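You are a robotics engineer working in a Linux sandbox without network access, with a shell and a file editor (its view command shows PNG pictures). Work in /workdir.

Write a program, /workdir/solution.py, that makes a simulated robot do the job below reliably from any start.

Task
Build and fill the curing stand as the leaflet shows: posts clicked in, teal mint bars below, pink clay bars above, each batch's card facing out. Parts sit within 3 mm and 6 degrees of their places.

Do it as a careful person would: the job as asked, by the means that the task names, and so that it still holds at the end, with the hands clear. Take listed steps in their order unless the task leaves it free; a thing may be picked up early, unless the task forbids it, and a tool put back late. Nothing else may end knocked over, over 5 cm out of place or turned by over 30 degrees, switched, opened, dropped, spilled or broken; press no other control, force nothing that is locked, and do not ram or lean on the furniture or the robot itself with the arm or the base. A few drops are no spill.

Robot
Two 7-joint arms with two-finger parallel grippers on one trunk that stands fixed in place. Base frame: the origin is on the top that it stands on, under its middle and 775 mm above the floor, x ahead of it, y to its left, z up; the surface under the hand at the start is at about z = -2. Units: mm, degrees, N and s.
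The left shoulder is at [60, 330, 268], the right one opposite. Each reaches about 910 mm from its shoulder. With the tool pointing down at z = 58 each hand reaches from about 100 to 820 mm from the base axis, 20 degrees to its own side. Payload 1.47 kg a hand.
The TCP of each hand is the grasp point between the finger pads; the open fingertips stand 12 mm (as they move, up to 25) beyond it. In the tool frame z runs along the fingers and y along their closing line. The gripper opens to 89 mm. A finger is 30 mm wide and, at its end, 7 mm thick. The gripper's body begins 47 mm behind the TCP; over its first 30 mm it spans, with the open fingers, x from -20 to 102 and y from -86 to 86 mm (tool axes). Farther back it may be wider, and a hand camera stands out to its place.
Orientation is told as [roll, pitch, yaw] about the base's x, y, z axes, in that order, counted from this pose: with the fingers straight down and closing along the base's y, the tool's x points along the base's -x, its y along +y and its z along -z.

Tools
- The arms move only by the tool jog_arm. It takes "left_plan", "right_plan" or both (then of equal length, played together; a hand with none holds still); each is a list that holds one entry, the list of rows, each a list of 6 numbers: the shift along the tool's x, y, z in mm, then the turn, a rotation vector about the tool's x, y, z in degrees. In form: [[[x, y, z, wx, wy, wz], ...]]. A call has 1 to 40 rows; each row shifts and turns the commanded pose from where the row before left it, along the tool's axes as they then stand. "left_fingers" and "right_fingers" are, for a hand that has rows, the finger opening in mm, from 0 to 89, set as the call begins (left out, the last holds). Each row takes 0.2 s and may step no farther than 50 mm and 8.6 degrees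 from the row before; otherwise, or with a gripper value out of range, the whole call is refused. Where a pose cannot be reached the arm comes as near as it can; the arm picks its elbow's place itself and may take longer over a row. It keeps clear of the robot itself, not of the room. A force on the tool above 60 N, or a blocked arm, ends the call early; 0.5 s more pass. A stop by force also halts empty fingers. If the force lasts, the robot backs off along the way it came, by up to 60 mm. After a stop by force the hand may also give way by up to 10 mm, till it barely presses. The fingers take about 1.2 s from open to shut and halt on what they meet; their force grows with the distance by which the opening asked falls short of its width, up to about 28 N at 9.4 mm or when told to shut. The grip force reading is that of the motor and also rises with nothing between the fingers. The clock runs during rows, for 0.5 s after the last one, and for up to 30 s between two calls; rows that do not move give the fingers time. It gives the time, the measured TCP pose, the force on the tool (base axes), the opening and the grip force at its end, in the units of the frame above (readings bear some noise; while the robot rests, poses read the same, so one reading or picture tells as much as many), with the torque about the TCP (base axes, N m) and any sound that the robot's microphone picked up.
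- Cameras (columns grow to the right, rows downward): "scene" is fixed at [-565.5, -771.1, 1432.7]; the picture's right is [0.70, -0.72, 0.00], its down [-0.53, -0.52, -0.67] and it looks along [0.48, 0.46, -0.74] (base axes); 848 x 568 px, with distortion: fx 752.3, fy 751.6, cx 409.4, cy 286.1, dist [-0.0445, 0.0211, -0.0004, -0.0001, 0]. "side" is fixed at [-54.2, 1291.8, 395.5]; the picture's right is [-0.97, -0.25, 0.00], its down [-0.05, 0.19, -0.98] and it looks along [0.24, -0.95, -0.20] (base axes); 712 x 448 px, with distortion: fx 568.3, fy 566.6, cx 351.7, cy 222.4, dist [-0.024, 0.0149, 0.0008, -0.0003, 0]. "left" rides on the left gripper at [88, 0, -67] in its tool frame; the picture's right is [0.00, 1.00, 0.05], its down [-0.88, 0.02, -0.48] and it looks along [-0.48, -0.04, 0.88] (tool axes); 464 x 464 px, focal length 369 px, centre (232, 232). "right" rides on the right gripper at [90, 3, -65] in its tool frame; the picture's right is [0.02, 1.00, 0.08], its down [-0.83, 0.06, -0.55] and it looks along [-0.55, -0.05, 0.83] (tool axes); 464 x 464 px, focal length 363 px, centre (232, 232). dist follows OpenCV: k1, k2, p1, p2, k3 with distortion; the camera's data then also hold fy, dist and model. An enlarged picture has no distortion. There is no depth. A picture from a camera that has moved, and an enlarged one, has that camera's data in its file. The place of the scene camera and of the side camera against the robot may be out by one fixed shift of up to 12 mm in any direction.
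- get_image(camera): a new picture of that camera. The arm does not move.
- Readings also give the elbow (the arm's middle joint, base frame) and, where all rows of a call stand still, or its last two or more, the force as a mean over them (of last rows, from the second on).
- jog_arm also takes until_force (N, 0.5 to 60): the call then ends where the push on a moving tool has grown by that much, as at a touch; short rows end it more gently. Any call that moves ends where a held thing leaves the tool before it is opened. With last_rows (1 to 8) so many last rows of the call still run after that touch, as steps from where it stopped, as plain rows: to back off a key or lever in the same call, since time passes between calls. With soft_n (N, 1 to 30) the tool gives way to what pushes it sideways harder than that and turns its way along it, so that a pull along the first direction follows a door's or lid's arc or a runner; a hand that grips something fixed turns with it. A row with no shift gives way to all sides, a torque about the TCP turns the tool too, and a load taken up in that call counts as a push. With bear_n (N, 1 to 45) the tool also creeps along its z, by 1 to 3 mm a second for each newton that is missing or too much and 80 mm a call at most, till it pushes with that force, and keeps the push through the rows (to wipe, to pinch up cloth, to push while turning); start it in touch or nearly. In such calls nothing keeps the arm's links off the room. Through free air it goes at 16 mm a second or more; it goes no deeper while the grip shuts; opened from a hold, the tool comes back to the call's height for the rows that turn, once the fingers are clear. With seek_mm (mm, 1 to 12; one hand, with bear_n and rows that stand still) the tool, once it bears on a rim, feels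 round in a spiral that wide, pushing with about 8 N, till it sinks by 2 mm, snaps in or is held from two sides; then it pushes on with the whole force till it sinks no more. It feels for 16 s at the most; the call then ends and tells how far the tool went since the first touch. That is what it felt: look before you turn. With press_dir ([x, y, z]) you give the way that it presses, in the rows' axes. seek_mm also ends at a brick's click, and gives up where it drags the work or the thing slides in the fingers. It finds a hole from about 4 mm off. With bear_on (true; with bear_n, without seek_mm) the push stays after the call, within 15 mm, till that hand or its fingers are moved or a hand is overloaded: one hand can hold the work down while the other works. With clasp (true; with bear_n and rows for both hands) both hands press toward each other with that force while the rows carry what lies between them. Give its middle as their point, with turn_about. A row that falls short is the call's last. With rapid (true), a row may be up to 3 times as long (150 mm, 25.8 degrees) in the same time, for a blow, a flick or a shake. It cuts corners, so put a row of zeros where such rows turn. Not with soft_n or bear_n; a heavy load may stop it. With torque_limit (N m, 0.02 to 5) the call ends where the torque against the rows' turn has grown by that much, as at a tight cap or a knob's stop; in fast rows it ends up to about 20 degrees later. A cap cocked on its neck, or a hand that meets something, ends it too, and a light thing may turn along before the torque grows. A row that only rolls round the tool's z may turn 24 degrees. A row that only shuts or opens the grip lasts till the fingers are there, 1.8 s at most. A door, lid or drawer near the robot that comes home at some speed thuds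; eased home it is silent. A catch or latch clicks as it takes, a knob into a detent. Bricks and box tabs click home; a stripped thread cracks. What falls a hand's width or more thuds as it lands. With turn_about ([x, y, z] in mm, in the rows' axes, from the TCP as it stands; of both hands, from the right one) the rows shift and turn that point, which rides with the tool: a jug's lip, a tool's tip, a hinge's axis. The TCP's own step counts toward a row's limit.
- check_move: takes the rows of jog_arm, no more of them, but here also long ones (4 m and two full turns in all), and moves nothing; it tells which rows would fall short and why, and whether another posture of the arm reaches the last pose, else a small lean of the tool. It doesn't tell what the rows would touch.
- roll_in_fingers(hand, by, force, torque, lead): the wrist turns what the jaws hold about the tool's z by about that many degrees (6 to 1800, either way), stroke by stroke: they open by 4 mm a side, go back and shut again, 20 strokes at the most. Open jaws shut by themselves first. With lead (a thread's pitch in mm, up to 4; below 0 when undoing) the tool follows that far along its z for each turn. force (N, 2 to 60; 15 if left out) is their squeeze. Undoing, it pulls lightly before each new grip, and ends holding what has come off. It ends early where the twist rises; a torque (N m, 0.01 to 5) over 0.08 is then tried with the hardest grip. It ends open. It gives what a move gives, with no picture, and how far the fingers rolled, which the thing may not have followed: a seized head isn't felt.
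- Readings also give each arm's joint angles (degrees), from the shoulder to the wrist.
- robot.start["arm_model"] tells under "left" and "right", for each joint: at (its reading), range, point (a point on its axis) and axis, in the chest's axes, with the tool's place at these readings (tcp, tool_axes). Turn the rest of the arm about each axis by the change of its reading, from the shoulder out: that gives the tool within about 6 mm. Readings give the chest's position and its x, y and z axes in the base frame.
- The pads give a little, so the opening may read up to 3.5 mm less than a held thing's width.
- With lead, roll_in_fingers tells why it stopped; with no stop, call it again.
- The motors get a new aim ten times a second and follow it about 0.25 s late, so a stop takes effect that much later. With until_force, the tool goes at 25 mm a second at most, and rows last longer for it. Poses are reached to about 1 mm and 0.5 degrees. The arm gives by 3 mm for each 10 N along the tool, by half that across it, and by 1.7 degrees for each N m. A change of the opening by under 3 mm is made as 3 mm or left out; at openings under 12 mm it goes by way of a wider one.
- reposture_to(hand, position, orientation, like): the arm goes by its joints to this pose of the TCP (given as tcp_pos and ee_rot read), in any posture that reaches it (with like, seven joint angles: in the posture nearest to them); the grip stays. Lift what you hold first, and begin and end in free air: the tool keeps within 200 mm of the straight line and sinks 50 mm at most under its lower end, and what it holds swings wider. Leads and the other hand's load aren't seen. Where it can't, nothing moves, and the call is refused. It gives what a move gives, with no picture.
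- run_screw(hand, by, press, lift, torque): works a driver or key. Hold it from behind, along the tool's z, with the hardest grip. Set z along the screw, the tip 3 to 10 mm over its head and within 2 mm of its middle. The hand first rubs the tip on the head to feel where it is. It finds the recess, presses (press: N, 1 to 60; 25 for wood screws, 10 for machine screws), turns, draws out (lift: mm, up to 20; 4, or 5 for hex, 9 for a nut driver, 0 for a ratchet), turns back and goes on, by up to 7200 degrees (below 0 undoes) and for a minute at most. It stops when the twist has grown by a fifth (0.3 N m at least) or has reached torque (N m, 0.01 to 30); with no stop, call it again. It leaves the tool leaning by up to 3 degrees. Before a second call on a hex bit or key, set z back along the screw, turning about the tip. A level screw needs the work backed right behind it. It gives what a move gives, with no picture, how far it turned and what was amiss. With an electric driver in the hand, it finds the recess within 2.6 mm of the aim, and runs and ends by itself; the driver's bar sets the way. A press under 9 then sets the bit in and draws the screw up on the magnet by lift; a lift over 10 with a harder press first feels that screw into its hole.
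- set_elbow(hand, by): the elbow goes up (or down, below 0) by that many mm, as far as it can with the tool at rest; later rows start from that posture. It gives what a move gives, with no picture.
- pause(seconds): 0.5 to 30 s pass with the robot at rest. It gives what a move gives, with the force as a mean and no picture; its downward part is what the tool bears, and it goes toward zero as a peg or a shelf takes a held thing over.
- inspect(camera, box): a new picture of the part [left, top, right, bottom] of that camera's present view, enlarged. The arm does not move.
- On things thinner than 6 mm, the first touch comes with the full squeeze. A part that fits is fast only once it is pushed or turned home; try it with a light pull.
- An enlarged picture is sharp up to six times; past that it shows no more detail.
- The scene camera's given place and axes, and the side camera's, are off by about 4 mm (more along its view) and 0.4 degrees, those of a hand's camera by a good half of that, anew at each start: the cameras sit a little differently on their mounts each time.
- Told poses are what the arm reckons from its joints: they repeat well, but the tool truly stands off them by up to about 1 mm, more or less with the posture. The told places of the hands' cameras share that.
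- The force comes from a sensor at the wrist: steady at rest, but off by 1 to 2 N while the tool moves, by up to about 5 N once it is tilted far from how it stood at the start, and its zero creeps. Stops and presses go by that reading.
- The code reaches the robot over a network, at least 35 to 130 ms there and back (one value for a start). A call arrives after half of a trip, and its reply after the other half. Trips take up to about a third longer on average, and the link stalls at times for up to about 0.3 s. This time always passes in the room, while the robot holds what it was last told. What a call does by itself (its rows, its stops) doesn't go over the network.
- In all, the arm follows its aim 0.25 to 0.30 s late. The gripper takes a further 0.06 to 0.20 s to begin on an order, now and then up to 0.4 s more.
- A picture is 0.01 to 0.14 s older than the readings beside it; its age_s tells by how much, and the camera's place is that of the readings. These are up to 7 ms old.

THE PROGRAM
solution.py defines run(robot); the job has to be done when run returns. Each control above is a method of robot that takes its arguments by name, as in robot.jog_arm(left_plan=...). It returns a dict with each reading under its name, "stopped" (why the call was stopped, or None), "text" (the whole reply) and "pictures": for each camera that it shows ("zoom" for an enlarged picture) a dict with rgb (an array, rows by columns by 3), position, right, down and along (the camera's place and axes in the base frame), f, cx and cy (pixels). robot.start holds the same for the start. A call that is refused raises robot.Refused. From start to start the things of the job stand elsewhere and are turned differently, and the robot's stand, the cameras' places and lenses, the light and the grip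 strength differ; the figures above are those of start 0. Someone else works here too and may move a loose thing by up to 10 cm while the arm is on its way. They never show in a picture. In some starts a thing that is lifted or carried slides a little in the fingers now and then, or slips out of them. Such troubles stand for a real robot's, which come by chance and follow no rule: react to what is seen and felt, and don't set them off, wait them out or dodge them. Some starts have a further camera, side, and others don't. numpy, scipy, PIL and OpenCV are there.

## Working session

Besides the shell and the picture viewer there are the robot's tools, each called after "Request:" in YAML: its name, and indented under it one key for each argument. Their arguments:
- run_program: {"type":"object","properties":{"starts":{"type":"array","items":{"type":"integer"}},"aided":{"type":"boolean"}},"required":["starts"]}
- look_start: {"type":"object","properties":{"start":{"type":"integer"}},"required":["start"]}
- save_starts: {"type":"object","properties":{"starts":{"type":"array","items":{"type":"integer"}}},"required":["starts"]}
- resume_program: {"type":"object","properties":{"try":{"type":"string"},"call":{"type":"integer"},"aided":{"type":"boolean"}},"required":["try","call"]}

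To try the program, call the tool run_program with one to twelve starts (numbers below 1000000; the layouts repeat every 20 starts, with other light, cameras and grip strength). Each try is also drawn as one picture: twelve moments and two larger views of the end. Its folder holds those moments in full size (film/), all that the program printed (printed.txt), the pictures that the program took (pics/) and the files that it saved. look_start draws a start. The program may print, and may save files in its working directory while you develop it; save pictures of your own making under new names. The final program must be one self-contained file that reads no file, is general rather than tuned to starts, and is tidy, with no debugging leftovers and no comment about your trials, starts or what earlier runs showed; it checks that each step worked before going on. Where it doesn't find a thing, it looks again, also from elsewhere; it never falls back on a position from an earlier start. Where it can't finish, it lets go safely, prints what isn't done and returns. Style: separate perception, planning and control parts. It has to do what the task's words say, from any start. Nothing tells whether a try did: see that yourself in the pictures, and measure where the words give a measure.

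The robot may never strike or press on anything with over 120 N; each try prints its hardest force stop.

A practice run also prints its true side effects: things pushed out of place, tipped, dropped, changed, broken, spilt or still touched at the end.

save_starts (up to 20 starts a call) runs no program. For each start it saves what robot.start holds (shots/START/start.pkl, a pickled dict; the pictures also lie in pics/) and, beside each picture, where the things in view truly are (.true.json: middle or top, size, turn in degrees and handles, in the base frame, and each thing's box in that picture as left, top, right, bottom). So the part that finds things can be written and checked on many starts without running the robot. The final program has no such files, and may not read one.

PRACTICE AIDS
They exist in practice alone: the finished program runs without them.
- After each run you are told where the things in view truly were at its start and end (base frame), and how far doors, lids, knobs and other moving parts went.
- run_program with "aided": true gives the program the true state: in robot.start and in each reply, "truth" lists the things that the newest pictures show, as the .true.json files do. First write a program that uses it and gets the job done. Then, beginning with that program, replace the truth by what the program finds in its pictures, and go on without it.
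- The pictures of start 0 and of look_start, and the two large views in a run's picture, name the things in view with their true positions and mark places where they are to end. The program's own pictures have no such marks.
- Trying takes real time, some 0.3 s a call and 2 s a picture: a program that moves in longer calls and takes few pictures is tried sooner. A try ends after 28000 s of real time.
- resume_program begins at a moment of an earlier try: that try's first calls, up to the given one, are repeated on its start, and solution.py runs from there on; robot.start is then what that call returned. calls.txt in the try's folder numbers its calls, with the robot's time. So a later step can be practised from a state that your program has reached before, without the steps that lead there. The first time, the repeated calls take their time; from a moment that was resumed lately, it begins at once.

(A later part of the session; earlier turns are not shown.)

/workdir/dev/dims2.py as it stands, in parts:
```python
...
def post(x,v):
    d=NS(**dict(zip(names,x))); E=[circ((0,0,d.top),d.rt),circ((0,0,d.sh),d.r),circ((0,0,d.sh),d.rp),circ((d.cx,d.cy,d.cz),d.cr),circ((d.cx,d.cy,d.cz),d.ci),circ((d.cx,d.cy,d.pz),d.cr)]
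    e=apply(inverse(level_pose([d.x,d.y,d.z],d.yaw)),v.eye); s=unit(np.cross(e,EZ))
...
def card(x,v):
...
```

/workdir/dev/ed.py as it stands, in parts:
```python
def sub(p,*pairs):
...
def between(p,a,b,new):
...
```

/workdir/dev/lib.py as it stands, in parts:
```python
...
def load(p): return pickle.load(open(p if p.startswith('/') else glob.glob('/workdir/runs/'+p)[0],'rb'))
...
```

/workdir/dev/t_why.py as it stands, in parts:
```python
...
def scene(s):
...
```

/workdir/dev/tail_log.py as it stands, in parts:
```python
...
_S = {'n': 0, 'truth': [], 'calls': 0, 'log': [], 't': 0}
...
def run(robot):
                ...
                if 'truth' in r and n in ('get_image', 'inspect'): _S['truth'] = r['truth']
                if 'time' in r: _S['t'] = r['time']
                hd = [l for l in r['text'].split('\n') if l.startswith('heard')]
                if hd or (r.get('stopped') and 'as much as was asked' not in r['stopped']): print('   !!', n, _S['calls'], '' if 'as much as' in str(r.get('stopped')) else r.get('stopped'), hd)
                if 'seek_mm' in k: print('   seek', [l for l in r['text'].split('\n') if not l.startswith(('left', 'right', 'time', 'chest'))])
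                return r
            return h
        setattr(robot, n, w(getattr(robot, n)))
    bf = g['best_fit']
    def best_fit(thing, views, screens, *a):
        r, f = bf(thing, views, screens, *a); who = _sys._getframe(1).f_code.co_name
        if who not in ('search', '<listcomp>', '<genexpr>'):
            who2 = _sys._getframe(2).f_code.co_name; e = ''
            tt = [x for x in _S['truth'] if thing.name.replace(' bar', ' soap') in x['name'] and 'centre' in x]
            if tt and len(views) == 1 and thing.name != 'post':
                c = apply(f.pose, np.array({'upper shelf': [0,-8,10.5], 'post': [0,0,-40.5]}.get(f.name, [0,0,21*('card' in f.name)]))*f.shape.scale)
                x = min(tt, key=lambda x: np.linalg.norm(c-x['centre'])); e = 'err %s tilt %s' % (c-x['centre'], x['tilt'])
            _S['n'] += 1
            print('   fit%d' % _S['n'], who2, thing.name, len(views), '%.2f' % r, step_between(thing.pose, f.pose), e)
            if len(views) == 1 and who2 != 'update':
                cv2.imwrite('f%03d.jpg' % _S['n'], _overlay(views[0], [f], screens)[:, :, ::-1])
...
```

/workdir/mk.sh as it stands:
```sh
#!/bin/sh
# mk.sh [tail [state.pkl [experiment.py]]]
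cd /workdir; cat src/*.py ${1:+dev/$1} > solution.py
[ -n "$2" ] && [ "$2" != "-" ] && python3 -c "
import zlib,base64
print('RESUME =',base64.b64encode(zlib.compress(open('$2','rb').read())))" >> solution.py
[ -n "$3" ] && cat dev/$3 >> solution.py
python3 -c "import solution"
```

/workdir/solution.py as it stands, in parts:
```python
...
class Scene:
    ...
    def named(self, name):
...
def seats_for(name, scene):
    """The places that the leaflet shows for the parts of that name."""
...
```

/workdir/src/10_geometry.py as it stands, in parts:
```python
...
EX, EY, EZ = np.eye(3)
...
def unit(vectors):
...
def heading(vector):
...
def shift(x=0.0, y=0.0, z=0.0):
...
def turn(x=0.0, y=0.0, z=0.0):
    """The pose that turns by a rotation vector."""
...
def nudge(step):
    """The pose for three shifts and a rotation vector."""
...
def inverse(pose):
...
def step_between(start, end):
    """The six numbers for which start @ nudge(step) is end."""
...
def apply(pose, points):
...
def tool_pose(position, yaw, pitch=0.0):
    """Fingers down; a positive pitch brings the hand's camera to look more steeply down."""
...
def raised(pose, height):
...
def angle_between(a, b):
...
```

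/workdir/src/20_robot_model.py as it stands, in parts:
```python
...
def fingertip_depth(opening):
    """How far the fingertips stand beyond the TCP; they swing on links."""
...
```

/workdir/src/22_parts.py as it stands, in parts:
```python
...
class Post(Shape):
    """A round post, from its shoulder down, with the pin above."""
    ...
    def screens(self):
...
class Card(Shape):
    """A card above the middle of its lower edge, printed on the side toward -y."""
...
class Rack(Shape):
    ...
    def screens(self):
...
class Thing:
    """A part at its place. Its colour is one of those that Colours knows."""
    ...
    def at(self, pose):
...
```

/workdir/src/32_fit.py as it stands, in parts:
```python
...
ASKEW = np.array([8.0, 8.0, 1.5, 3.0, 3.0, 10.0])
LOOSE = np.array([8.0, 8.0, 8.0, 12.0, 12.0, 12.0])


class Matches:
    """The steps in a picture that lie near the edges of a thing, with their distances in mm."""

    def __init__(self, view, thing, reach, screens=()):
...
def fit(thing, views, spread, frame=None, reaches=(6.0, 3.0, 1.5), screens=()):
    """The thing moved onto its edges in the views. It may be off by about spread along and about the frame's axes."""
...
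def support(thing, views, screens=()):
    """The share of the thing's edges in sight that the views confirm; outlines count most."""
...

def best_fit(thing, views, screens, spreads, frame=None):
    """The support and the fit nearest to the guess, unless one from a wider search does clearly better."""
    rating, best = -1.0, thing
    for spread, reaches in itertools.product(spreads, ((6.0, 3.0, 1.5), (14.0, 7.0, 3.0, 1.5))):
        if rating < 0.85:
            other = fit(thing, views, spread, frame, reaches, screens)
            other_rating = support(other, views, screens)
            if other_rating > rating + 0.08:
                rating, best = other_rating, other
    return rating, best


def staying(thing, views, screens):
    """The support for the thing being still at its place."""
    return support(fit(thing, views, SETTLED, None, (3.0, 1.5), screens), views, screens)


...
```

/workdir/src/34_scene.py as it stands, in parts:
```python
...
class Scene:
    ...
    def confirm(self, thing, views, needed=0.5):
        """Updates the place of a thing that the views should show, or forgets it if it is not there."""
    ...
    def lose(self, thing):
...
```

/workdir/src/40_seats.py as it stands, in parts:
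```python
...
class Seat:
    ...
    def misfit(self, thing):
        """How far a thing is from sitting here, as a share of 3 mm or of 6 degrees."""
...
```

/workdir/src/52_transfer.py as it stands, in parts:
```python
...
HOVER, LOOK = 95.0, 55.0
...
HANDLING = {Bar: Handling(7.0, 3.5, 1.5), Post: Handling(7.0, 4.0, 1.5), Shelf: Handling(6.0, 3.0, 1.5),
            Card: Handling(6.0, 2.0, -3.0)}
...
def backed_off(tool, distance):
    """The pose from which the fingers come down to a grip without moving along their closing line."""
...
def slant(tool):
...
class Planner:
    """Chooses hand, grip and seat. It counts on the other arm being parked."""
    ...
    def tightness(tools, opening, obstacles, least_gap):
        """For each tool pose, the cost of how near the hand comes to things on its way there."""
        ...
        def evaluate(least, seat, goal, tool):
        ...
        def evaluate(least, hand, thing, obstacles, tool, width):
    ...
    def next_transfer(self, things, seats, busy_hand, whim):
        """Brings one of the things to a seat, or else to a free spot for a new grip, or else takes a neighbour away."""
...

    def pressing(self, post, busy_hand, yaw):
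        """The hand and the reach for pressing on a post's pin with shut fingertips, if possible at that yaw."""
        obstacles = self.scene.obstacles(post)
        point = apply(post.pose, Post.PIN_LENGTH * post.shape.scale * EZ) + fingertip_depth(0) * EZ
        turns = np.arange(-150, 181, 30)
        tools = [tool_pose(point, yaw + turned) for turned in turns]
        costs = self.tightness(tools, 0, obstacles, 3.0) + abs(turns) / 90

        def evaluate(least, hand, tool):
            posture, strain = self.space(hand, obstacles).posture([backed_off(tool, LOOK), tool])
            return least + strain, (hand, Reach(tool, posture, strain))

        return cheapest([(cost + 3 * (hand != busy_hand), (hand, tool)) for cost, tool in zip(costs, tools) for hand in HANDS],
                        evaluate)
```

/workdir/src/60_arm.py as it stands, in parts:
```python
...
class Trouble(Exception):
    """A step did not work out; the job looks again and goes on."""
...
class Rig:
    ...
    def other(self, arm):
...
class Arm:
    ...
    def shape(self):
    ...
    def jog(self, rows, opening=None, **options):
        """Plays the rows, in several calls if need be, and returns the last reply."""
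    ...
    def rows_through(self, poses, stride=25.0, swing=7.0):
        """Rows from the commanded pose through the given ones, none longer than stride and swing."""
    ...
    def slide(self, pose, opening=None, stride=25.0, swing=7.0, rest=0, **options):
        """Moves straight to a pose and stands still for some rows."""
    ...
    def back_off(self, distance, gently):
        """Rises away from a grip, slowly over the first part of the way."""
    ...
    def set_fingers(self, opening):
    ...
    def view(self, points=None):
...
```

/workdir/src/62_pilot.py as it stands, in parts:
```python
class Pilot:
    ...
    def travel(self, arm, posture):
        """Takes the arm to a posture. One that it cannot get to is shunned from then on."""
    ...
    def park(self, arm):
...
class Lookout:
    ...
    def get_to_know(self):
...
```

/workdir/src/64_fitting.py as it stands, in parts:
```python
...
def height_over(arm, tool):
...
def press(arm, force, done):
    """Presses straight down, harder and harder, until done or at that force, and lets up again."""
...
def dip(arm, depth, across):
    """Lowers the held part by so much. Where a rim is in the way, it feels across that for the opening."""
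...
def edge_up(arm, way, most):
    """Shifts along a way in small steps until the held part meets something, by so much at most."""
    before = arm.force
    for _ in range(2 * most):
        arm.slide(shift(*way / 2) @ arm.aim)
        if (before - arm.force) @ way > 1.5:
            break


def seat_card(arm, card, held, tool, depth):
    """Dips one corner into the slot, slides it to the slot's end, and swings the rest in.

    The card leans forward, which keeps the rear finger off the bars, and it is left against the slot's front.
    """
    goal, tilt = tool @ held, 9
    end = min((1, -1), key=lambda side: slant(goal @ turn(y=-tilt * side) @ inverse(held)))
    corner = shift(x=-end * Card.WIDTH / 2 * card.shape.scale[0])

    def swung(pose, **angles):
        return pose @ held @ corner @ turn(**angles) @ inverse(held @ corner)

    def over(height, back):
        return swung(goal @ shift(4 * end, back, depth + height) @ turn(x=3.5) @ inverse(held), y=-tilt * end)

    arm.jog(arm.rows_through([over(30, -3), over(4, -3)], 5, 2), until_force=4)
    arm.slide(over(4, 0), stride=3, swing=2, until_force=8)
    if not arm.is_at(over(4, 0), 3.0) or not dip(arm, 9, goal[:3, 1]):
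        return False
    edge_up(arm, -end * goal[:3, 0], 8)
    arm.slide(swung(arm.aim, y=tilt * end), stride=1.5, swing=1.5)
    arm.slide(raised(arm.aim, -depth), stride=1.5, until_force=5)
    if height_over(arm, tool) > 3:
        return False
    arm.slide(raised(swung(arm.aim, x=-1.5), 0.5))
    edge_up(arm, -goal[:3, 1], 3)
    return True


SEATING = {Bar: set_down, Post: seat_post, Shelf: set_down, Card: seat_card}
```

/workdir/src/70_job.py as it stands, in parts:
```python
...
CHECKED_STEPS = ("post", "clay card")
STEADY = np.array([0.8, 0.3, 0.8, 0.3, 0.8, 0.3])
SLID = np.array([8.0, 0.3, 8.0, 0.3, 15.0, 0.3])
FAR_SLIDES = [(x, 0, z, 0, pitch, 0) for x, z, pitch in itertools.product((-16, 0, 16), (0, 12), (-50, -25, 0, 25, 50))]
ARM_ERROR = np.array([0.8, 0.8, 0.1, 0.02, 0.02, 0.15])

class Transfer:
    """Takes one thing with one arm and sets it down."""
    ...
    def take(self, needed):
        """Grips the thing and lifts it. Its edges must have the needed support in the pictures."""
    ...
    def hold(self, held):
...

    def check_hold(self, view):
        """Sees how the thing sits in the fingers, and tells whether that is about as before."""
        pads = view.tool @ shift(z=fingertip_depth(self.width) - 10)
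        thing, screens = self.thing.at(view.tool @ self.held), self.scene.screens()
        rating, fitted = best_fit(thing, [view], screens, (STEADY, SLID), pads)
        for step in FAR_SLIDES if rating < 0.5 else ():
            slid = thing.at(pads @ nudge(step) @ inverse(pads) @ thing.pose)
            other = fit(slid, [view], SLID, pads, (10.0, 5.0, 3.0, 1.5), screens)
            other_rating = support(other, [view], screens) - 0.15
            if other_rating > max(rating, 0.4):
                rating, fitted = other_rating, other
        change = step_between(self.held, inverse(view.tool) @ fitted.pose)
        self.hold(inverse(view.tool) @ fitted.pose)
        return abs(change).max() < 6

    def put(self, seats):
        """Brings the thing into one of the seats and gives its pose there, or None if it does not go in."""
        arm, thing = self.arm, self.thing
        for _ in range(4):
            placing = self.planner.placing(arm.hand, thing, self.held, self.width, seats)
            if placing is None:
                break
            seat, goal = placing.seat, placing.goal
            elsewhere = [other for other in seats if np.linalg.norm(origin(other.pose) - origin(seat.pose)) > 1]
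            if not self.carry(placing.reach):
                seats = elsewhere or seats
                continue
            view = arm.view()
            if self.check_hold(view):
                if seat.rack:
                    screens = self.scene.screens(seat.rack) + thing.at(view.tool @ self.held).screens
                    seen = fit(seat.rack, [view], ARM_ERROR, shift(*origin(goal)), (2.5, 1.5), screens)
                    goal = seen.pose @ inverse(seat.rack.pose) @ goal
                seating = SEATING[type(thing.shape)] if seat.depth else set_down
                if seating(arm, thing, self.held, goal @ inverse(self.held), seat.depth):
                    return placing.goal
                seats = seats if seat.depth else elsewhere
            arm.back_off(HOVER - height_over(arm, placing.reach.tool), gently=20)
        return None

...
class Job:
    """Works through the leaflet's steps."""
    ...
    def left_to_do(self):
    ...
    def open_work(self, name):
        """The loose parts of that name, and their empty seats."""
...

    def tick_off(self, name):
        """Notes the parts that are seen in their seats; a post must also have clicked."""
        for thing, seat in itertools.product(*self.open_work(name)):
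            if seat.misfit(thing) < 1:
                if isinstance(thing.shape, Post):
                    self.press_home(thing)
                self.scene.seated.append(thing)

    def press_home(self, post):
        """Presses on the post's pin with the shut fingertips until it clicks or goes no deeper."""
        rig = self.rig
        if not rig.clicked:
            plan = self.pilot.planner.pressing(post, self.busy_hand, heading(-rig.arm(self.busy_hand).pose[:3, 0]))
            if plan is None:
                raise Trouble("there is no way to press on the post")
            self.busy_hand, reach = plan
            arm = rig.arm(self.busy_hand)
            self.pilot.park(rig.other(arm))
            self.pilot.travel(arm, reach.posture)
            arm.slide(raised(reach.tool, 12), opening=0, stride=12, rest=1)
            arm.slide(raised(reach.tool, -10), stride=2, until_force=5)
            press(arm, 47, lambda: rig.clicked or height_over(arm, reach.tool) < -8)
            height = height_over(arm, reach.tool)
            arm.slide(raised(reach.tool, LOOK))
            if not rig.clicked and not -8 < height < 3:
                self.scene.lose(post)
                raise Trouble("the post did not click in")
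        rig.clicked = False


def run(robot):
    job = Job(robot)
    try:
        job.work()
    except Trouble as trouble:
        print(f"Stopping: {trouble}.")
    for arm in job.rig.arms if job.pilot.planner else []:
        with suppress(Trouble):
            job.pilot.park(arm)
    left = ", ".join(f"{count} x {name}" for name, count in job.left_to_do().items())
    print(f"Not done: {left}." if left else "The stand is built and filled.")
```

```bash
cd /workdir && python3 dev/showlog.py 021_start19 723 775 10 | cut -c1-200 | sed 's/  */ /g; s/stopped in row//'
```

```text
723 jog r 11 [-9.6 -7.4 35.8 -3.3 8.9 0.3] {'until_force': 4} -> [ 444.7 -208.9 195.1] [ 3.1 8.7 -83.7] F [ 0.2 0.1 -0.7] w 2.0 
724 jog r 1 [-0. 3. 0.2 0. 0. 0. ] {'until_force': 8} -> [ 447.7 -208.3 195.6] [ 3.2 8.7 -83.7] F [ 0.2 0.1 -0.9] w 2.0 
725 jog r 10 [-1.4 -0.5 8.9 0. 0. 0. ] {'until_force': 3} -> [ 447.8 -208.3 192. ] [ 3.2 8.7 -83.7] F [ 0.1 0.1 -0.2] w 2.0 stopped in
726 jog r 6 [-0.8 -0.3 5.4 0. 0. 0. ] {'until_force': 3} -> [ 447.8 -208.3 192. ] [ 3.2 8.7 -83.7] F [ 0.1 -0.1 -0.1] w 2.0 stopped in
727 jog r 1 [-0. 0.7 0. 0. 0. 0. ] {} -> [ 447.9 -208.3 192. ] [ 3.2 8.7 -83.7] F [-0.1 -0.2 -0.3] w 2.0 
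728 jog r 6 [-0.8 -0.3 5.4 0. 0. 0. ] {'until_force': 3} -> [ 448. -207.9 186.5] [ 3.2 8.7 -83.7] F [ 0.3 0.1 -0.9] w 2.0 
729 jog r 1 [-0.5 0. -0.1 0. 0. 0. ] {} -> [ 448. -207.9 186.6] [ 3.2 8.7 -83.7] F [ 0.4 0.1 -0.8] w 2.0 
730 jog r 1 [-0.5 0. -0.1 0. 0. 0. ] {} -> [ 448.6 -209.2 186.6] [ 3.2 8.7 -83.7] F [ 0.3 -0.1 -0.8] w 2.0 
731 jog r 1 [-0.5 0. -0.1 0. 0. 0. ] {} -> [ 448.6 -209.1 186.6] [ 3.2 8.7 -83.7] F [ 0.3 0. -0.8] w 2.0 
732 jog r 1 [-0.5 0. -0.1 0. 0. 0. ] {} -> [ 448.6 -209.1 186.6] [ 3.2 8.7 -83.7] F [ 0.3 0.1 -0.8] w 2.0 
733 jog r 1 [-0.5 0. -0.1 0. 0. 0. ] {} -> [ 448.1 -210.3 186.6] [ 3.2 8.7 -83.7] F [ 0.6 0.1 -0.8] w 2.0 
734 jog r 1 [-0.5 0. -0.1 0. 0. 0. ] {} -> [ 448.8 -210.8 186.4] [ 3.2 8.7 -83.7] F [ 0.1 -0.1 -0.8] w 2.0 
735 jog r 1 [-0.5 0. -0.1 0. 0. 0. ] {} -> [ 448.5 -211.7 186.4] [ 3.2 8.7 -83.7] F [ 0.3 0. -0.8] w 2.0 
736 jog r 1 [-0.5 0. -0.1 0. 0. 0. ] {} -> [ 448.5 -211.6 186.4] [ 3.2 8.7 -83.7] F [ 0.3 0. -0.9] w 2.0 
737 jog r 1 [-0.5 0. -0.1 0. 0. 0. ] {} -> [ 448.9 -212.4 186.4] [ 3.2 8.8 -83.7] F [ 0.1 0.9 -0.6] w 2.0 
738 jog r 1 [-0.5 0. -0.1 0. 0. 0. ] {} -> [ 448.8 -212.3 186.3] [ 3.2 8.7 -83.7] F [ 0.2 0.5 -0.6] w 2.0 
739 jog r 1 [-0.5 0. -0.1 0. 0. 0. ] {} -> [ 448.9 -212.7 186.4] [ 3.2 9. -83.7] F [-0.3 2.6 -0.4] w 2.0 
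740 jog r 7 [ 8.9 -0.1 4.9 -0.1 -9. 0. ] {} -> [ 448.2 -203.9 183. ] [ 3.4 -0.6 -84.3] F [-0.2 0.2 -0.7] w 2.0 
741 jog r 8 [ 0.1 -0.6 10.8 0. 0. 0. ] {'until_force': 5} -> [ 448. -204. 177.1] [ 3.4 -0.5 -84.3] F [0.2 0.1 0. ] w 2.0 stopped in
742 jog r 1 [ 0. 1.5 -0.5 1.5 -0. -0. ] {} -> [ 449.2 -204.5 177.2] [ 1.7 -0.1 -84.3] F [-0.1 0.8 -0.2] w 2.0 
743 jog r 1 [-0. -0.5 -0. 0. 0. 0. ] {} -> [ 449.2 -204.5 177.3] [ 1.8 -0.1 -84.3] F [ 0.1 0.6 -0.6] w 2.0 
744 jog r 1 [-0. -0.5 -0. 0. 0. 0. ] {} -> [ 448.7 -204.1 177.3] [ 1.9 -0.2 -84.3] F [ 1.4 -0.3 -0.7] w 2.0 
745 jog r 1 [-0. -0.5 -0. 0. 0. 0. ] {} -> [ 448.5 -204.3 177.4] [ 2. -0.1 -84.2] F [ 2.1 1.1 -1. ] w 2.0 
746 jog r 2 [0. 0. 0. 0. 0. 0.] {'right_fingers': 6.073218573651494} -> [ 448.2 -204.2 177. ] [ 1.7 -0.4 -84.2] F [ 0.2 0.1 -0.8] w 5.6 
747 jog r 3 [ -0.1 0. -20. 0. 0. 0. ] {} -> [ 447.4 -204.1 197.7] [ 1.7 -0.4 -84.2] F [ 0.4 0.2 -0.5] w 5.6 
748 jog r 7 [ 0.1 0. 20. 0. 0. 0. ] {'until_force': 4} -> [ 447.5 -204.2 177.1] [ 1.6 -0.5 -84.2] F [ 0.3 0.1 -0.8] w 5.6 
749 jog r 2 [0. 0. 0. 0. 0. 0.] {'right_fingers': 0.0} -> [ 448. -204.1 177.6] [ 1.8 -0.4 -84.2] F [ 2.5 0.3 -0.1] w 2.0 
750 jog r 8 [ -0.6 0. -95. 0. 0. 0. ] {} -> [ 444.9 -204.1 272.7] [ 1.8 -0.4 -84.3] F [ 0.2 -0.2 -0.9] w 2.0 
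751 rep r 1 [0 0 0 0 0 0] {} -> [ 450.3 -203. 271.5] [ -0.2 -0.3 -84.2] F [ 0.5 -0.1 -0.7] w 2.0 
752 jog r 4 [ 0.3 -0. 40. 0. -0. -0. ] {} -> [ 450.2 -202.9 231.4] [ -0.2 -0.3 -84.2] F [ 0.2 -0.1 -0.9] w 2.0 
753 get_image
754 jog r 11 [-11.7 -7.4 35.5 -3.6 9. -0.1] {'until_force': 4} -> [ 444.9 -210.8 194.9] [ 3.4 8.5 -84. ] F [ 0.3 -0.1 -0.9] w 2.0 
755 jog r 1 [0. 3. 0.2 0. 0. 0. ] {'until_force': 8} -> [ 447.7 -210.2 195.2] [ 3.4 8.5 -84. ] F [ 0.1 0. -0.9] w 2.0 
756 jog r 10 [-1.4 -0.5 8.9 0. 0. 0. ] {'until_force': 3} -> [ 447.8 -210.1 188.8] [ 3.4 8.5 -84. ] F [ 0.5 -0.1 -0.9] w 2.0 stopped in
757 jog r 3 [-0.4 -0.2 2.6 0. 0. 0. ] {'until_force': 3} -> [ 447.1 -209.7 186.4] [ 3.5 8.5 -84. ] F [ 0.4 -0.1 -1. ] w 2.0 
758 jog r 1 [-0.5 0. -0.1 0. 0. 0. ] {} -> [ 447.5 -211.1 186.5] [ 3.5 8.5 -84. ] F [ 0.3 0. -1. ] w 2.0 
759 jog r 1 [-0.5 0. -0.1 0. 0. 0. ] {} -> [ 447.5 -211. 186.5] [ 3.5 8.5 -84. ] F [ 0.3 0. -0.9] w 2.0 
760 jog r 1 [-0.5 0. -0.1 0. 0. 0. ] {} -> [ 447.5 -211. 186.5] [ 3.5 8.5 -84. ] F [ 0.3 0. -0.9] w 2.0 
761 jog r 1 [-0.5 0. -0.1 0. 0. 0. ] {} -> [ 447.6 -212.2 186.2] [ 3.5 8.5 -84. ] F [ 0.5 0. -0.8] w 2.0 
762 jog r 1 [-0.5 0. -0.1 0. 0. 0. ] {} -> [ 447.6 -212.1 186.2] [ 3.5 8.5 -84. ] F [ 0.5 0. -0.7] w 2.0 
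763 jog r 1 [-0.5 0. -0.1 0. 0. 0. ] {} -> [ 447.2 -212.6 186.2] [ 3.5 8.6 -83.9] F [ 0.5 0.6 -0.5] w 2.0 
764 jog r 1 [-0.5 0. -0.1 0. 0. 0. ] {} -> [ 447.7 -212.7 186.2] [ 3.4 8.7 -84. ] F [-0.5 1.9 -0.5] w 2.0 
765 jog r 7 [ 8.8 -0.1 4.8 -0.1 -9. 0. ] {} -> [ 447.2 -204.4 182.6] [ 3.3 -0.3 -84.4] F [ 0.2 0. -1. ] w 2.0 
766 jog r 8 [ 0.1 -0.7 10.8 0. 0. 0. ] {'until_force': 5} -> [ 447.4 -204.3 177.3] [ 3.3 -0.3 -84.4] F [ 0.3 0. -0.1] w 2.0 stopped in
767 jog r 1 [ 0. 1.5 -0.5 1.5 -0. -0. ] {} -> [ 448.3 -204.2 177.1] [ 1.9 -0.4 -84.4] F [ 0.9 0.4 -1.2] w 2.0 
768 jog r 1 [-0. -0.5 -0. 0. 0. 0. ] {} -> [ 448.2 -204.2 177.2] [ 1.9 -0.5 -84.4] F [ 0.9 0.1 -1.1] w 2.0 
769 jog r 1 [-0. -0.5 -0. 0. 0. 0. ] {} -> [ 448.2 -204.1 177.3] [ 1.9 -0.5 -84.4] F [ 0.6 -0.1 -1. ] w 2.0 
770 jog r 1 [-0. -0.5 -0. 0. 0. 0. ] {} -> [ 447.6 -204.4 178. ] [ 2.2 -0.4 -84.4] F [ 2.6 0.5 -0.9] w 2.0 
771 jog r 2 [0. 0. 0. 0. 0. 0.] {'right_fingers': 6.073218573651494} -> [ 447.3 -204.5 177.7] [ 1.9 -0.1 -84.3] F [ 0.2 0. -0.9] w 6.8 
772 jog r 3 [ -0.1 0. -20. 0. 0. 0. ] {} -> [ 446.6 -204.1 198.2] [ 1.9 -0.1 -84.3] F [ 0.3 0. -1. ] w 6.8 
773 jog r 7 [ 0.1 0. 20. 0. 0. 0. ] {'until_force': 4} -> [ 446.9 -204.6 177. ] [ 1.8 -0.1 -84.3] F [ 0.2 -0.2 -0.9] w 6.8 
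774 jog r 2 [0. 0. 0. 0. 0. 0.] {'right_fingers': 0.0} -> [ 447.4 -204.3 177.2] [ 2.3 -0.4 -84.3] F [ 1.2 0.1 -0.9] w 2.0 
775 jog r 8 [ -0.6 -0. -95. 0. 0. 0. ] {} -> [ 443.9 -204.5 272.6] [ 1.8 -0.5 -84.3] F [ 0.3 0.1 -1. ] w 2.0 
```

```bash
cd /workdir && python3 - <<'EOF'
exec(open('dev/ed.py').read())
between('64_fitting.py','def seat_card','SEATING =','''def seat_card(arm, card, held, tool, depth):
    """Feels for the holder's top, dips one corner into the slot, slides it to the slot's end, and swings the rest in.

    Meanwhile the card leans forward, which keeps the rear finger off the bars.
    """
    goal, tilt = tool @ held, 9
    end = min((1, -1), key=lambda side: slant(goal @ turn(y=-tilt * side) @ inverse(held)))
    corner = shift(x=-end * Card.WIDTH / 2 * card.shape.scale[0])

    def swung(pose, **angles):
        return pose @ held @ corner @ turn(**angles) @ inverse(held @ corner)

    def over(height, back):
        return swung(goal @ shift(4 * end, back, depth + height) @ turn(x=3.5) @ inverse(held), y=-tilt * end)

    arm.slide(over(20, -3), stride=8, swing=3, until_force=4)
    if not arm.slide(over(-6, -3), stride=1.5, until_force=3)["stopped"]:
        return False
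    rim = height_over(arm, over(0, -3))
    arm.jog(arm.rows_through([over(rim + 2, -3), over(rim + 2, 0)], 2), until_force=8)
    if not dip(arm, 7, goal[:3, 1]):
        return False
    edge_up(arm, -end * goal[:3, 0], 9)
    arm.slide(swung(arm.aim, y=tilt * end), stride=1.5, swing=1.5)
    arm.slide(raised(arm.aim, -depth), stride=1.5, until_force=5)
    if height_over(arm, tool) > rim + 3:
        return False
    arm.slide(swung(arm.aim, x=-3.5), swing=1)
    return True


''')
sub('64_fitting.py','''    for _ in range(2 * most):
        arm.slide(shift(*way / 2) @ arm.aim)''','''    for _ in range(round(most / 0.6)):
        arm.slide(shift(*0.6 * way) @ arm.aim)''')
between('52_transfer.py','    def pressing','        def evaluate(least, hand, tool):','''    def pressing(self, thing, point, yaws, busy_hand):
        """The hand and the reach for pressing on a point of a thing with shut fingertips, at the first yaw that suits."""
        obstacles = self.scene.obstacles(thing)
        tools = [tool_pose(point + fingertip_depth(0) * EZ, yaw) for yaw in yaws]
        costs = self.tightness(tools, 0, obstacles, 0.0) + np.arange(len(tools)) / 6

''')
between('70_job.py','    def tick_off','def run(robot)','''    def tick_off(self, name):
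        """Notes the parts that are seen in their seats; a post must also have clicked, and a card stand upright."""
        for thing, seat in itertools.product(*self.open_work(name)):
            for _ in range(3 if isinstance(thing.shape, Card) else 0):
                if thing in self.scene.things and seat.misfit(thing) < 2.5 and angle_between(thing.pose[:3, 2], EZ) > 3.5:
                    self.straighten(thing, seat)
            if thing in self.scene.things and seat.misfit(thing) < 1:
                if isinstance(thing.shape, Post):
                    self.press_home(thing)
                self.scene.seated.append(thing)

    def touch(self, thing, point, yaws):
        """Sets shut fingertips on a point of a thing. Gives the arm and the pose in which it should have touched."""
        plan = self.pilot.planner.pressing(thing, point, yaws, self.busy_hand)
        if plan is None:
            raise Trouble(f"there is no way to press on the {thing.name}")
        self.busy_hand, reach = plan
        arm = self.rig.arm(self.busy_hand)
        self.pilot.park(self.rig.other(arm))
        self.pilot.travel(arm, reach.posture)
        arm.set_fingers(0)
        arm.slide(raised(reach.tool, 12), stride=12, rest=1)
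        arm.slide(raised(reach.tool, -10), stride=1.5, until_force=3)
        return arm, reach.tool

    def press_home(self, post):
        """Presses on the post's pin until it clicks or goes no deeper."""
        rig = self.rig
        if not rig.clicked:
            yaws = heading(-rig.arm(self.busy_hand).pose[:3, 0]) + np.array(sorted(range(-150, 181, 30), key=abs))
            arm, tool = self.touch(post, apply(post.pose, Post.PIN_LENGTH * post.shape.scale * EZ), yaws)
            press(arm, 47, lambda: rig.clicked or height_over(arm, tool) < -8)
            height = height_over(arm, tool)
            arm.slide(raised(tool, LOOK))
            if not rig.clicked and not -8 < height < 3:
                self.scene.lose(post)
                raise Trouble("the post did not click in")
        rig.clicked = False

    def straighten(self, card, seat):
        """Draws the upper edge of a card that leans in its slot over its foot."""
        across, top = seat.pose[:3, 1], apply(card.pose, Card.HEIGHT * card.shape.scale * EZ)
        arm, _ = self.touch(card, top - 9 * across, heading(across) + np.array([0, 180]))
        way = across * np.clip((card.position - top) @ across, -5.5, 5.5)
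        arm.jog(arm.rows_through([raised(arm.aim, -1), shift(*way - EZ) @ arm.aim, shift(*way + 3 * EZ) @ arm.aim], 1))
        arm.back_off(HOVER, gently=7)
        card.pose = seat.pose
        self.scene.confirm(card, [arm.view()])


''')
between('70_job.py','    def check_hold','    def put(self','''    def check_hold(self, view):
        """Sees how the thing sits in the fingers, and tells whether that is about as before."""
        pads = view.tool @ shift(z=fingertip_depth(self.width) - 10)
        held = inverse(view.tool) @ fit_in_hand(self.thing.at(view.tool @ self.held), view, self.scene.screens(), pads).pose
        change = step_between(self.held, held)
        self.hold(held)
        return abs(change).max() < 6

''')
between('70_job.py','STEADY =','ARM_ERROR','')
sub('32_fit.py','''LOOSE = np.array([8.0, 8.0, 8.0, 12.0, 12.0, 12.0])
''','''LOOSE = np.array([8.0, 8.0, 8.0, 12.0, 12.0, 12.0])
STEADY = np.array([0.8, 0.3, 0.8, 0.3, 0.8, 0.3])
SAGGED = np.array([0.8, 0.3, 2.0, 0.3, 0.8, 0.3])
SLID = np.array([8.0, 0.3, 8.0, 0.3, 15.0, 0.3])
FAR_SLIDES = [(x, 0, z, 0, pitch, 0) for x, z, pitch in itertools.product((-16, 0, 16), (0, 12), (-50, -25, 0, 25, 50))]
''','''def staying(''','''def fit_in_hand(thing, view, screens, pads):
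    """A held thing as the view shows it. It may have sagged or turned between the pads; a card shows too little for that."""
    def attempt(start, step, spread, reaches, doubt):
        fitted = fit(start.at(pads @ nudge(step) @ inverse(pads) @ start.pose), [view], spread, pads, reaches, screens)
        return support(fitted, [view], screens) - doubt, fitted

    def best():
        return max(attempts, key=lambda entry: entry[0])

    attempts = [attempt(thing, np.zeros(6), STEADY, (6.0, 3.0, 1.5), 0.0)]
    if not isinstance(thing.shape, Card):
        down = np.r_[unit(-pads[2, :3] * [1, 0, 1]), 0, 0, 0]
        attempts += [attempt(thing, sag * down, SAGGED, (4.0, 1.5), 0.02 + sag / 400) for sag in range(4, 21, 4)]
        attempts += [attempt(best()[1], np.zeros(6), SLID, reaches, 0.08) for reaches in ((6.0, 3.0, 1.5), (14.0, 7.0, 3.0, 1.5))]
    if best()[0] < 0.5:
        attempts += [attempt(thing, step, SLID, (10.0, 5.0, 3.0, 1.5), 0.15) for step in FAR_SLIDES]
    return best()[1]


def staying(''')
EOF
cat > dev/x_card.py <<'EOF'
def experiment(robot):
    job = Job(robot); job.scene = scene = job.lookout.get_to_know()
    name = next(iter(job.left_to_do()))
    loose, seats = job.open_work(name)
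    def tr(): return [(x['centre'], x['tilt']) for x in _S['log'][-1][3].get('truth') if x['name'] == name]
    print('X first', tr())
    job.tick_off(name); print('X straightened', tr(), job.left_to_do())
    scene.seated = [t for t in scene.seated if t.name != name]
    HANDLING[Card].taking = 2.5
    tg = Planner.tightness
    Planner.tightness = staticmethod(lambda tools, opening, obstacles, least: tg(tools, opening, obstacles, -4))
    T = Transfer(job.pilot, job.pilot.planner.next_transfer(loose, seats, 'right', 0)); arm = T.arm
    T.take(0.5)
    rng = np.random.default_rng(1); real = SEATING[Card]; E = {}
    def fake(arm, card, held, tool, depth):
        e = E['e']; n = len(_S['log'])
        r = real(arm, card, held, tool @ held @ shift(*e) @ inverse(held), depth)
        print('X err', e, 'ok', r, 'calls', len(_S['log']) - n, 'from', _S['log'][n][0], tr()); return r
    SEATING[Card] = fake
    for e in [(0,0,0),(1.5,1.2,-6),(-1.5,-1.2,1),(0,0.6,-1.5),(2.5,-0.6,0),(-2.5,1.7,0),(0,-1.7,0),(0,0,0),(0,0,0)]:
        E['e'] = e
        pose = T.put(seats)
        if pose is None: print('X FAILED'); continue
        here = arm.aim; load = arm.load; arm.load = []
        arm.set_fingers(T.width + 4); a = tr()
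        arm.slide(backed_off(here, 20), stride=7); print('X released', a, tr())
        arm.slide(here, stride=3, until_force=4); arm.set_fingers(0); arm.load = load
        arm.back_off(HOVER, gently=20)
EOF
python3 - <<'EOF'
s=open('/workdir/dev/tail_log.py').read()
s=s.replace('''    bf = g['best_fit']
    def best_fit(thing, views, screens, *a):
        r, f = bf(thing, views, screens, *a); who = _sys._getframe(1).f_code.co_name
        if who not in ('search', '<listcomp>', '<genexpr>'):
            who2 = _sys._getframe(2).f_code.co_name; e = \'\'''','''    bf = g['best_fit']; fih = g['fit_in_hand']
    def fit_in_hand(thing, view, screens, pads):
        f = fih(thing, view, screens, pads)
        return report(support(f, [view], screens), f, thing, [view], screens, None, pads)[1]
    g['fit_in_hand'] = fit_in_hand
    def best_fit(thing, views, screens, *a):
        return report(*bf(thing, views, screens, *a), thing, views, screens, *a)
    def report(r, f, thing, views, screens, *a):
        who = _sys._getframe(2).f_code.co_name
        if who in ('confirm', 'check_hold'):
            who2 = _sys._getframe(3).f_code.co_name; e = \'\'''')
open('/workdir/dev/tail_log.py','w').write(s)
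EOF
./mk.sh tail_log.py runs/020_start14/state0519.pkl x_card.py
```

```text
(no output)
```

Request:
resume_program:
  try: "020_start14"
  call: 519
  aided: true

```text
start 14: the program ran to its end; ended at 916 s after 3 calls; force stops 0; side effects: none; picture: runs/022_start14/film.png
truly, at the start (base frame, mm): upper shelf middle [219.0, 188.0, 8.0], turned -92.0 degrees; mint soap bar middle [356.0, 398.0, 10.0], turned 121.0 degrees; mint soap bar middle [70.0, -86.0, 25.0], turned -47.0 degrees; mint soap bar middle [332.0, -153.0, 25.0], turned 84.0 degrees; mint soap bar middle [305.0, 460.0, 10.0], turned 125.0 degrees; mint soap bar middle [314.0, 200.0, 25.0], turned 157.0 degrees; mint soap bar middle [393.0, 585.0, 25.0], turned 53.0 degrees; mint card middle [426.0, 511.0, 22.0], turned -91.0 degrees; clay soap bar middle [67.0, 464.0, 25.0], turned 119.0 degrees; clay soap bar middle [340.0, -54.0, 25.0], turned 44.0 degrees; clay soap bar middle [249.0, 469.0, 25.0], turned -16.0 degrees; clay soap bar middle [538.0, -151.0, 25.0], turned 3.0 degrees; clay soap bar middle [320.0, -292.0, 25.0], turned 34.0 degrees; clay card middle [408.0, -228.0, 22.0], turned -91.0 degrees; shelf post middle [464.0, 364.0, 60.0], turned -91.0 degrees; shelf post middle [466.0, 433.0, 60.0], turned -91.0 degrees
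truly, at the end (base frame, mm): upper shelf middle [401.0, 142.0, 121.0], turned -91.0 degrees; mint soap bar middle [406.0, 76.0, 50.0], turned -91.0 degrees; mint soap bar middle [410.0, 207.0, 50.0], turned 89.0 degrees; mint soap bar middle [405.0, 33.0, 50.0], turned 89.0 degrees; mint soap bar middle [408.0, 119.0, 50.0], turned -91.0 degrees; mint soap bar middle [408.0, 163.0, 50.0], turned -92.0 degrees; mint soap bar middle [410.0, 250.0, 50.0], turned -91.0 degrees; mint card middle [358.0, 143.0, 36.0], turned -92.0 degrees; clay soap bar middle [410.0, 207.0, 150.0], turned 89.0 degrees; clay soap bar middle [409.0, 163.0, 150.0], turned -92.0 degrees; clay soap bar middle [411.0, 250.0, 150.0], turned -92.0 degrees; clay soap bar middle [409.0, 119.0, 150.0], turned 89.0 degrees; clay soap bar middle [407.0, 75.0, 150.0], turned -91.0 degrees; clay soap bar middle [406.0, 32.0, 150.0], turned -91.0 degrees; clay card middle [361.0, 143.0, 135.0], turned -91.0 degrees; shelf post middle [375.0, -6.0, 70.0], turned 153.0 degrees
```

```bash
cd /workdir && sed 's/  */ /g' runs/022_start14/printed.txt | cut -c1-170 | grep -v '^ *$' | grep -v "rack\|touch seat_card"
```

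```text
X first [([361.0, 143.0, 135.0], 7)]
X straightened [([361.0, 143.0, 135.0], 7)] {'clay card': 1}
Traceback (most recent call last):
 File "solution.py", line 2554, in run
 try: g.get('experiment', _run)(robot)
 ~~~~~~~~~~~~~~~~~~~~~~~~~^^^^^^^
 File "solution.py", line 2577, in experiment
 T = Transfer(job.pilot, job.pilot.planner.next_transfer(loose, seats, 'right', 0)); arm = T.arm
 File "solution.py", line 2193, in __init__
 self.arm = pilot.rig.arm(picking.hand)
 ^^^^^^^^^^^^
AttributeError: 'NoneType' object has no attribute 'hand'
TILTS [('upper shelf', 0), ('mint soap bar', 0), ('mint card', 0), ('clay soap bar', 0), ('clay card', 7), ('shelf post', 0)]
END t 0 real 2 cpu 1
```

```bash
cd /workdir && python3 - <<'EOF'
exec(open('/workdir/dev/lib.py').read())
st=load('020_start14/state0519.pkl'); sc=st['scene']; c=sc.named('clay card')[0]; s=seats_for('clay card',sc)[0]
print(step_between(s.pose,c.pose), s.misfit(c), c in sc.seated, type(c.shape))
EOF
grep -n "def tick_off" -A12 solution.py
```

```text
2375:    def tick_off(self, name):
2376-        """Notes the parts that are seen in their seats; a post must also have clicked, and a card stand upright."""
2377-        for thing, seat in itertools.product(*self.open_work(name)):
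2378-            for _ in range(3 if isinstance(thing.shape, Card) else 0):
2379-                if thing in self.scene.things and seat.misfit(thing) < 2.5 and angle_between(thing.pose[:3, 2], EZ) > 3.5:
2380-                    self.straighten(thing, seat)
2381-            if thing in self.scene.things and seat.misfit(thing) < 1:
2382-                if isinstance(thing.shape, Post):
2383-                    self.press_home(thing)
2384-                self.scene.seated.append(thing)
2385-
2386-    def touch(self, thing, point, yaws):
2387-        """Sets shut fingertips on a point of a thing. Gives the arm and the pose in which it should have touched."""Traceback (most recent call last):
  File "<stdin>", line 2, in <module>
IndexError: list index out of range
```

```bash
cd /workdir && python3 - <<'EOF'
s=open('dev/x_card.py').read()
s=s.replace("    loose, seats = job.open_work(name)\n","""    if not scene.named(name): scene.things.append(Thing(name, Card(scene.scale), 'streak', seats_for(name, scene)[0].pose @ nudge([0, -0.9, -0.3, -10.7, -0.2, 0.1])))
    loose, seats = job.open_work(name)
""")
open('dev/x_card.py','w').write(s)
EOF
./mk.sh tail_log.py runs/020_start14/state0519.pkl x_card.py
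```

```text
(no output)
```

Request:
resume_program:
  try: "020_start14"
  call: 519
  aided: true

```text
start 14: the program ran to its end; ended at 1153 s after 169 calls; force stops 0; side effects: none; picture: runs/023_start14/film.png
truly, at the start (base frame, mm): upper shelf middle [219.0, 188.0, 8.0], turned -92.0 degrees; mint soap bar middle [356.0, 398.0, 10.0], turned 121.0 degrees; mint soap bar middle [70.0, -86.0, 25.0], turned -47.0 degrees; mint soap bar middle [332.0, -153.0, 25.0], turned 84.0 degrees; mint soap bar middle [305.0, 460.0, 10.0], turned 125.0 degrees; mint soap bar middle [314.0, 200.0, 25.0], turned 157.0 degrees; mint soap bar middle [393.0, 585.0, 25.0], turned 53.0 degrees; mint card middle [426.0, 511.0, 22.0], turned -91.0 degrees; clay soap bar middle [67.0, 464.0, 25.0], turned 119.0 degrees; clay soap bar middle [340.0, -54.0, 25.0], turned 44.0 degrees; clay soap bar middle [249.0, 469.0, 25.0], turned -16.0 degrees; clay soap bar middle [538.0, -151.0, 25.0], turned 3.0 degrees; clay soap bar middle [320.0, -292.0, 25.0], turned 34.0 degrees; clay card middle [408.0, -228.0, 22.0], turned -91.0 degrees; shelf post middle [464.0, 364.0, 60.0], turned -91.0 degrees; shelf post middle [466.0, 433.0, 60.0], turned -91.0 degrees
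truly, at the end (base frame, mm): upper shelf middle [401.0, 141.0, 121.0], turned -91.0 degrees; mint soap bar middle [406.0, 76.0, 50.0], turned -91.0 degrees; mint soap bar middle [410.0, 207.0, 50.0], turned 89.0 degrees; mint soap bar middle [405.0, 33.0, 50.0], turned 89.0 degrees; mint soap bar middle [408.0, 119.0, 50.0], turned -91.0 degrees; mint soap bar middle [408.0, 163.0, 50.0], turned -92.0 degrees; mint soap bar middle [410.0, 250.0, 50.0], turned -91.0 degrees; mint card middle [358.0, 143.0, 36.0], turned -92.0 degrees; clay soap bar middle [410.0, 207.0, 150.0], turned 89.0 degrees; clay soap bar middle [410.0, 162.0, 150.0], turned -91.0 degrees; clay soap bar middle [411.0, 249.0, 150.0], turned -92.0 degrees; clay soap bar middle [409.0, 119.0, 150.0], turned 88.0 degrees; clay soap bar middle [407.0, 75.0, 150.0], turned -91.0 degrees; clay soap bar middle [406.0, 32.0, 150.0], turned -91.0 degrees; clay card middle [359.0, 141.0, 135.0], turned -91.0 degrees; shelf post middle [375.0, -6.0, 70.0], turned 153.0 degrees
```

```bash
cd /workdir && sed 's/  */ /g' runs/023_start14/printed.txt | cut -c1-170 | grep -v '^ *$' | grep -v "rack\|touch seat_card"
```

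```text
X first [([361.0, 143.0, 135.0], 7)]
 touch touch rest [ 0.2 0.2 11.4] F [-0.7 -0.5 -0.9] w 0.0
 fit1 straighten clay card 1 0.83 [-0.3 -0.4 1.2 -0.1 -0. -0.1] err [-0. -0. 1.] tilt 1
X straightened [([359.0, 143.0, 135.0], 1)] {}
TAKE clay card left [359. 143. 115.] w2 slant 0 cost 6.5 call 531 t 939.0 real 23
 fit2 approach clay card 2 0.90 [ 0.3 0.7 -0.2 -0.1 -0.1 0.2] 
 close clay card 0.78 needed 0.78 LOW
 fit3 approach clay card 1 0.87 [-0.3 -0.4 0. 1.5 0. -0. ] err [0.7 0. 0.8] tilt 1
 fit4 put clay card 1 0.78 [-0.4 0.2 0.7 0.3 0.4 0. ] err [-0.3 0.3 1.3] tilt 0
 seat True [ 0.2 -0.4 -1.6 -0.2 0.2 -0.2] F [-0.7 -0.1 0. ]
X err (0, 0, 0) ok True calls 15 from 551 [([359.0, 143.0, 135.0], 0)]
X released [([359.0, 142.0, 135.0], 1)] [([359.0, 142.0, 135.0], 1)]
 fit5 put clay card 1 0.77 [-0.5 0.1 0.5 0.1 0.2 -0. ] err [0.7 1.1 0.8] tilt 0
 touch dip rest [0.1 0.3 5.1] F [-0.8 0. 0.8] w 2.1
 touch dip rest [0.2 0.1 5.1] F [-0.7 0. 1.2] w 2.1
 touch dip rest [0.7 0.3 5. ] F [-0.8 0.1 1.1] w 2.1
 touch dip rest [0.1 0.3 5.1] F [-0.8 0.3 1.3] w 2.1
 touch dip rest [-0.2 0.8 5. ] F [-1.3 0.3 0.6] w 2.1
 touch dip rest [0.6 0.2 5.1] F [-0.6 -0.2 1. ] w 2.1
 touch dip rest [0.4 0.1 4.9] F [-0.6 0.1 1. ] w 2.1
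 seat True [ 1.3 -1.1 -8. -0.2 -0.1 -0.1] F [-0.6 0.5 0.9]
X err (1.5, 1.2, -6) ok True calls 25 from 574 [([359.0, 142.0, 135.0], 0)]
X released [([358.0, 142.0, 135.0], 2)] [([358.0, 142.0, 135.0], 2)]
 fit6 put clay card 1 0.78 [-0.6 -0. 0.5 0. 0.2 -0. ] err [-0.1 0.6 1.9] tilt 0
 touch dip rest [-0.3 -0. 5.1] F [-0.3 -0.2 0.8] w 2.1
 touch dip rest [-0.1 -0.1 5.1] F [-0.7 -0.1 1.1] w 2.1
 seat True [-1.3 1.5 -1.3 -0.1 -0.1 0. ] F [-0.2 0.2 0.4]
X err (-1.5, -1.2, 1) ok True calls 19 from 607 [([359.0, 142.0, 135.0], 0)]
X released [([359.0, 142.0, 135.0], 0)] [([359.0, 142.0, 135.0], 0)]
 fit7 put clay card 1 0.78 [-0.3 -0. 0.5 -0.1 0.1 -0. ] err [0.2 1.5 1.4] tilt 0
 touch dip rest [0.3 0. 5. ] F [-0.5 -0.2 0.9] w 2.1
 touch dip rest [ 0.4 -0.1 5. ] F [-0.7 -0.3 0.9] w 2.1
 touch dip rest [-0.1 -0.3 5. ] F [-0.5 -0.2 0.8] w 2.1
 touch dip rest [0.3 0.2 4.9] F [-0.6 -0.1 1. ] w 2.1
 touch dip rest [-0.1 0.2 5. ] F [-0.3 -0.2 0.6] w 2.1
 touch dip rest [0.4 0.5 5. ] F [-0.7 -0.2 1. ] w 2.1
 seat True [-0.5 -0.7 -7.3 -0.1 -0. -0. ] F [-0.2 2.6 0.2]
X err (0, 0.6, -1.5) ok True calls 27 from 634 [([359.0, 141.0, 139.0], 0)]
X released [([358.0, 142.0, 135.0], 3)] [([359.0, 142.0, 135.0], 1)]
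 fit8 put clay card 1 0.80 [-3.1 -0.1 -1.1 0. -0.2 0. ] err [-0.2 2.5 3.7] tilt 0
 touch dip rest [-0.1 -0.1 5. ] F [-0.5 -0.2 1. ] w 2.1
 touch dip rest [ 0.1 -0.2 5. ] F [-0.7 -0.3 1. ] w 2.1
 seat True [ 2.9 0.3 -5. 0.1 0.2 -0.2] F [-0.5 2.8 1.4]
X err (2.5, -0.6, 0) ok True calls 14 from 669 [([359.0, 141.0, 135.0], 1)]
X released [([360.0, 141.0, 135.0], 2)] [([359.0, 141.0, 135.0], 1)]
 touch experiment rest [-1.1 -1.2 14. ] F [-1.3 -0.1 0.2] w 5.5
Traceback (most recent call last):
 File "solution.py", line 2554, in run
 try: g.get('experiment', _run)(robot)
 ~~~~~~~~~~~~~~~~~~~~~~~~~^^^^^^^
 File "solution.py", line 2594, in experiment
 arm.back_off(HOVER, gently=20)
 ~~~~~~~~~~~~^^^^^^^^^^^^^^^^^^
 File "solution.py", line 1854, in back_off
 return self.jog(rows + self.rows_through([backed_off(self.aim, distance - gently)]) + [self.STILL])
 ~~~~~~~~^^^^^^^^^^^^^^^^^^^^^^^^^^^^^^^^^^^^^^^^^^^^^^^^^^^^^^^^^^^^^^^^^^^^^^^^^^^^^^^^^^^^
 File "solution.py", line 1820, in jog
 reply = self.call("jog_arm", **options)
 File "solution.py", line 1811, in call
 raise Slip
sol.Slip
TILTS [('upper shelf', 0), ('mint soap bar', 0), ('mint card', 0), ('clay soap bar', 0), ('clay card', 0), ('shelf post', 0)]
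END t 1152.7 real 431 cpu 2
```

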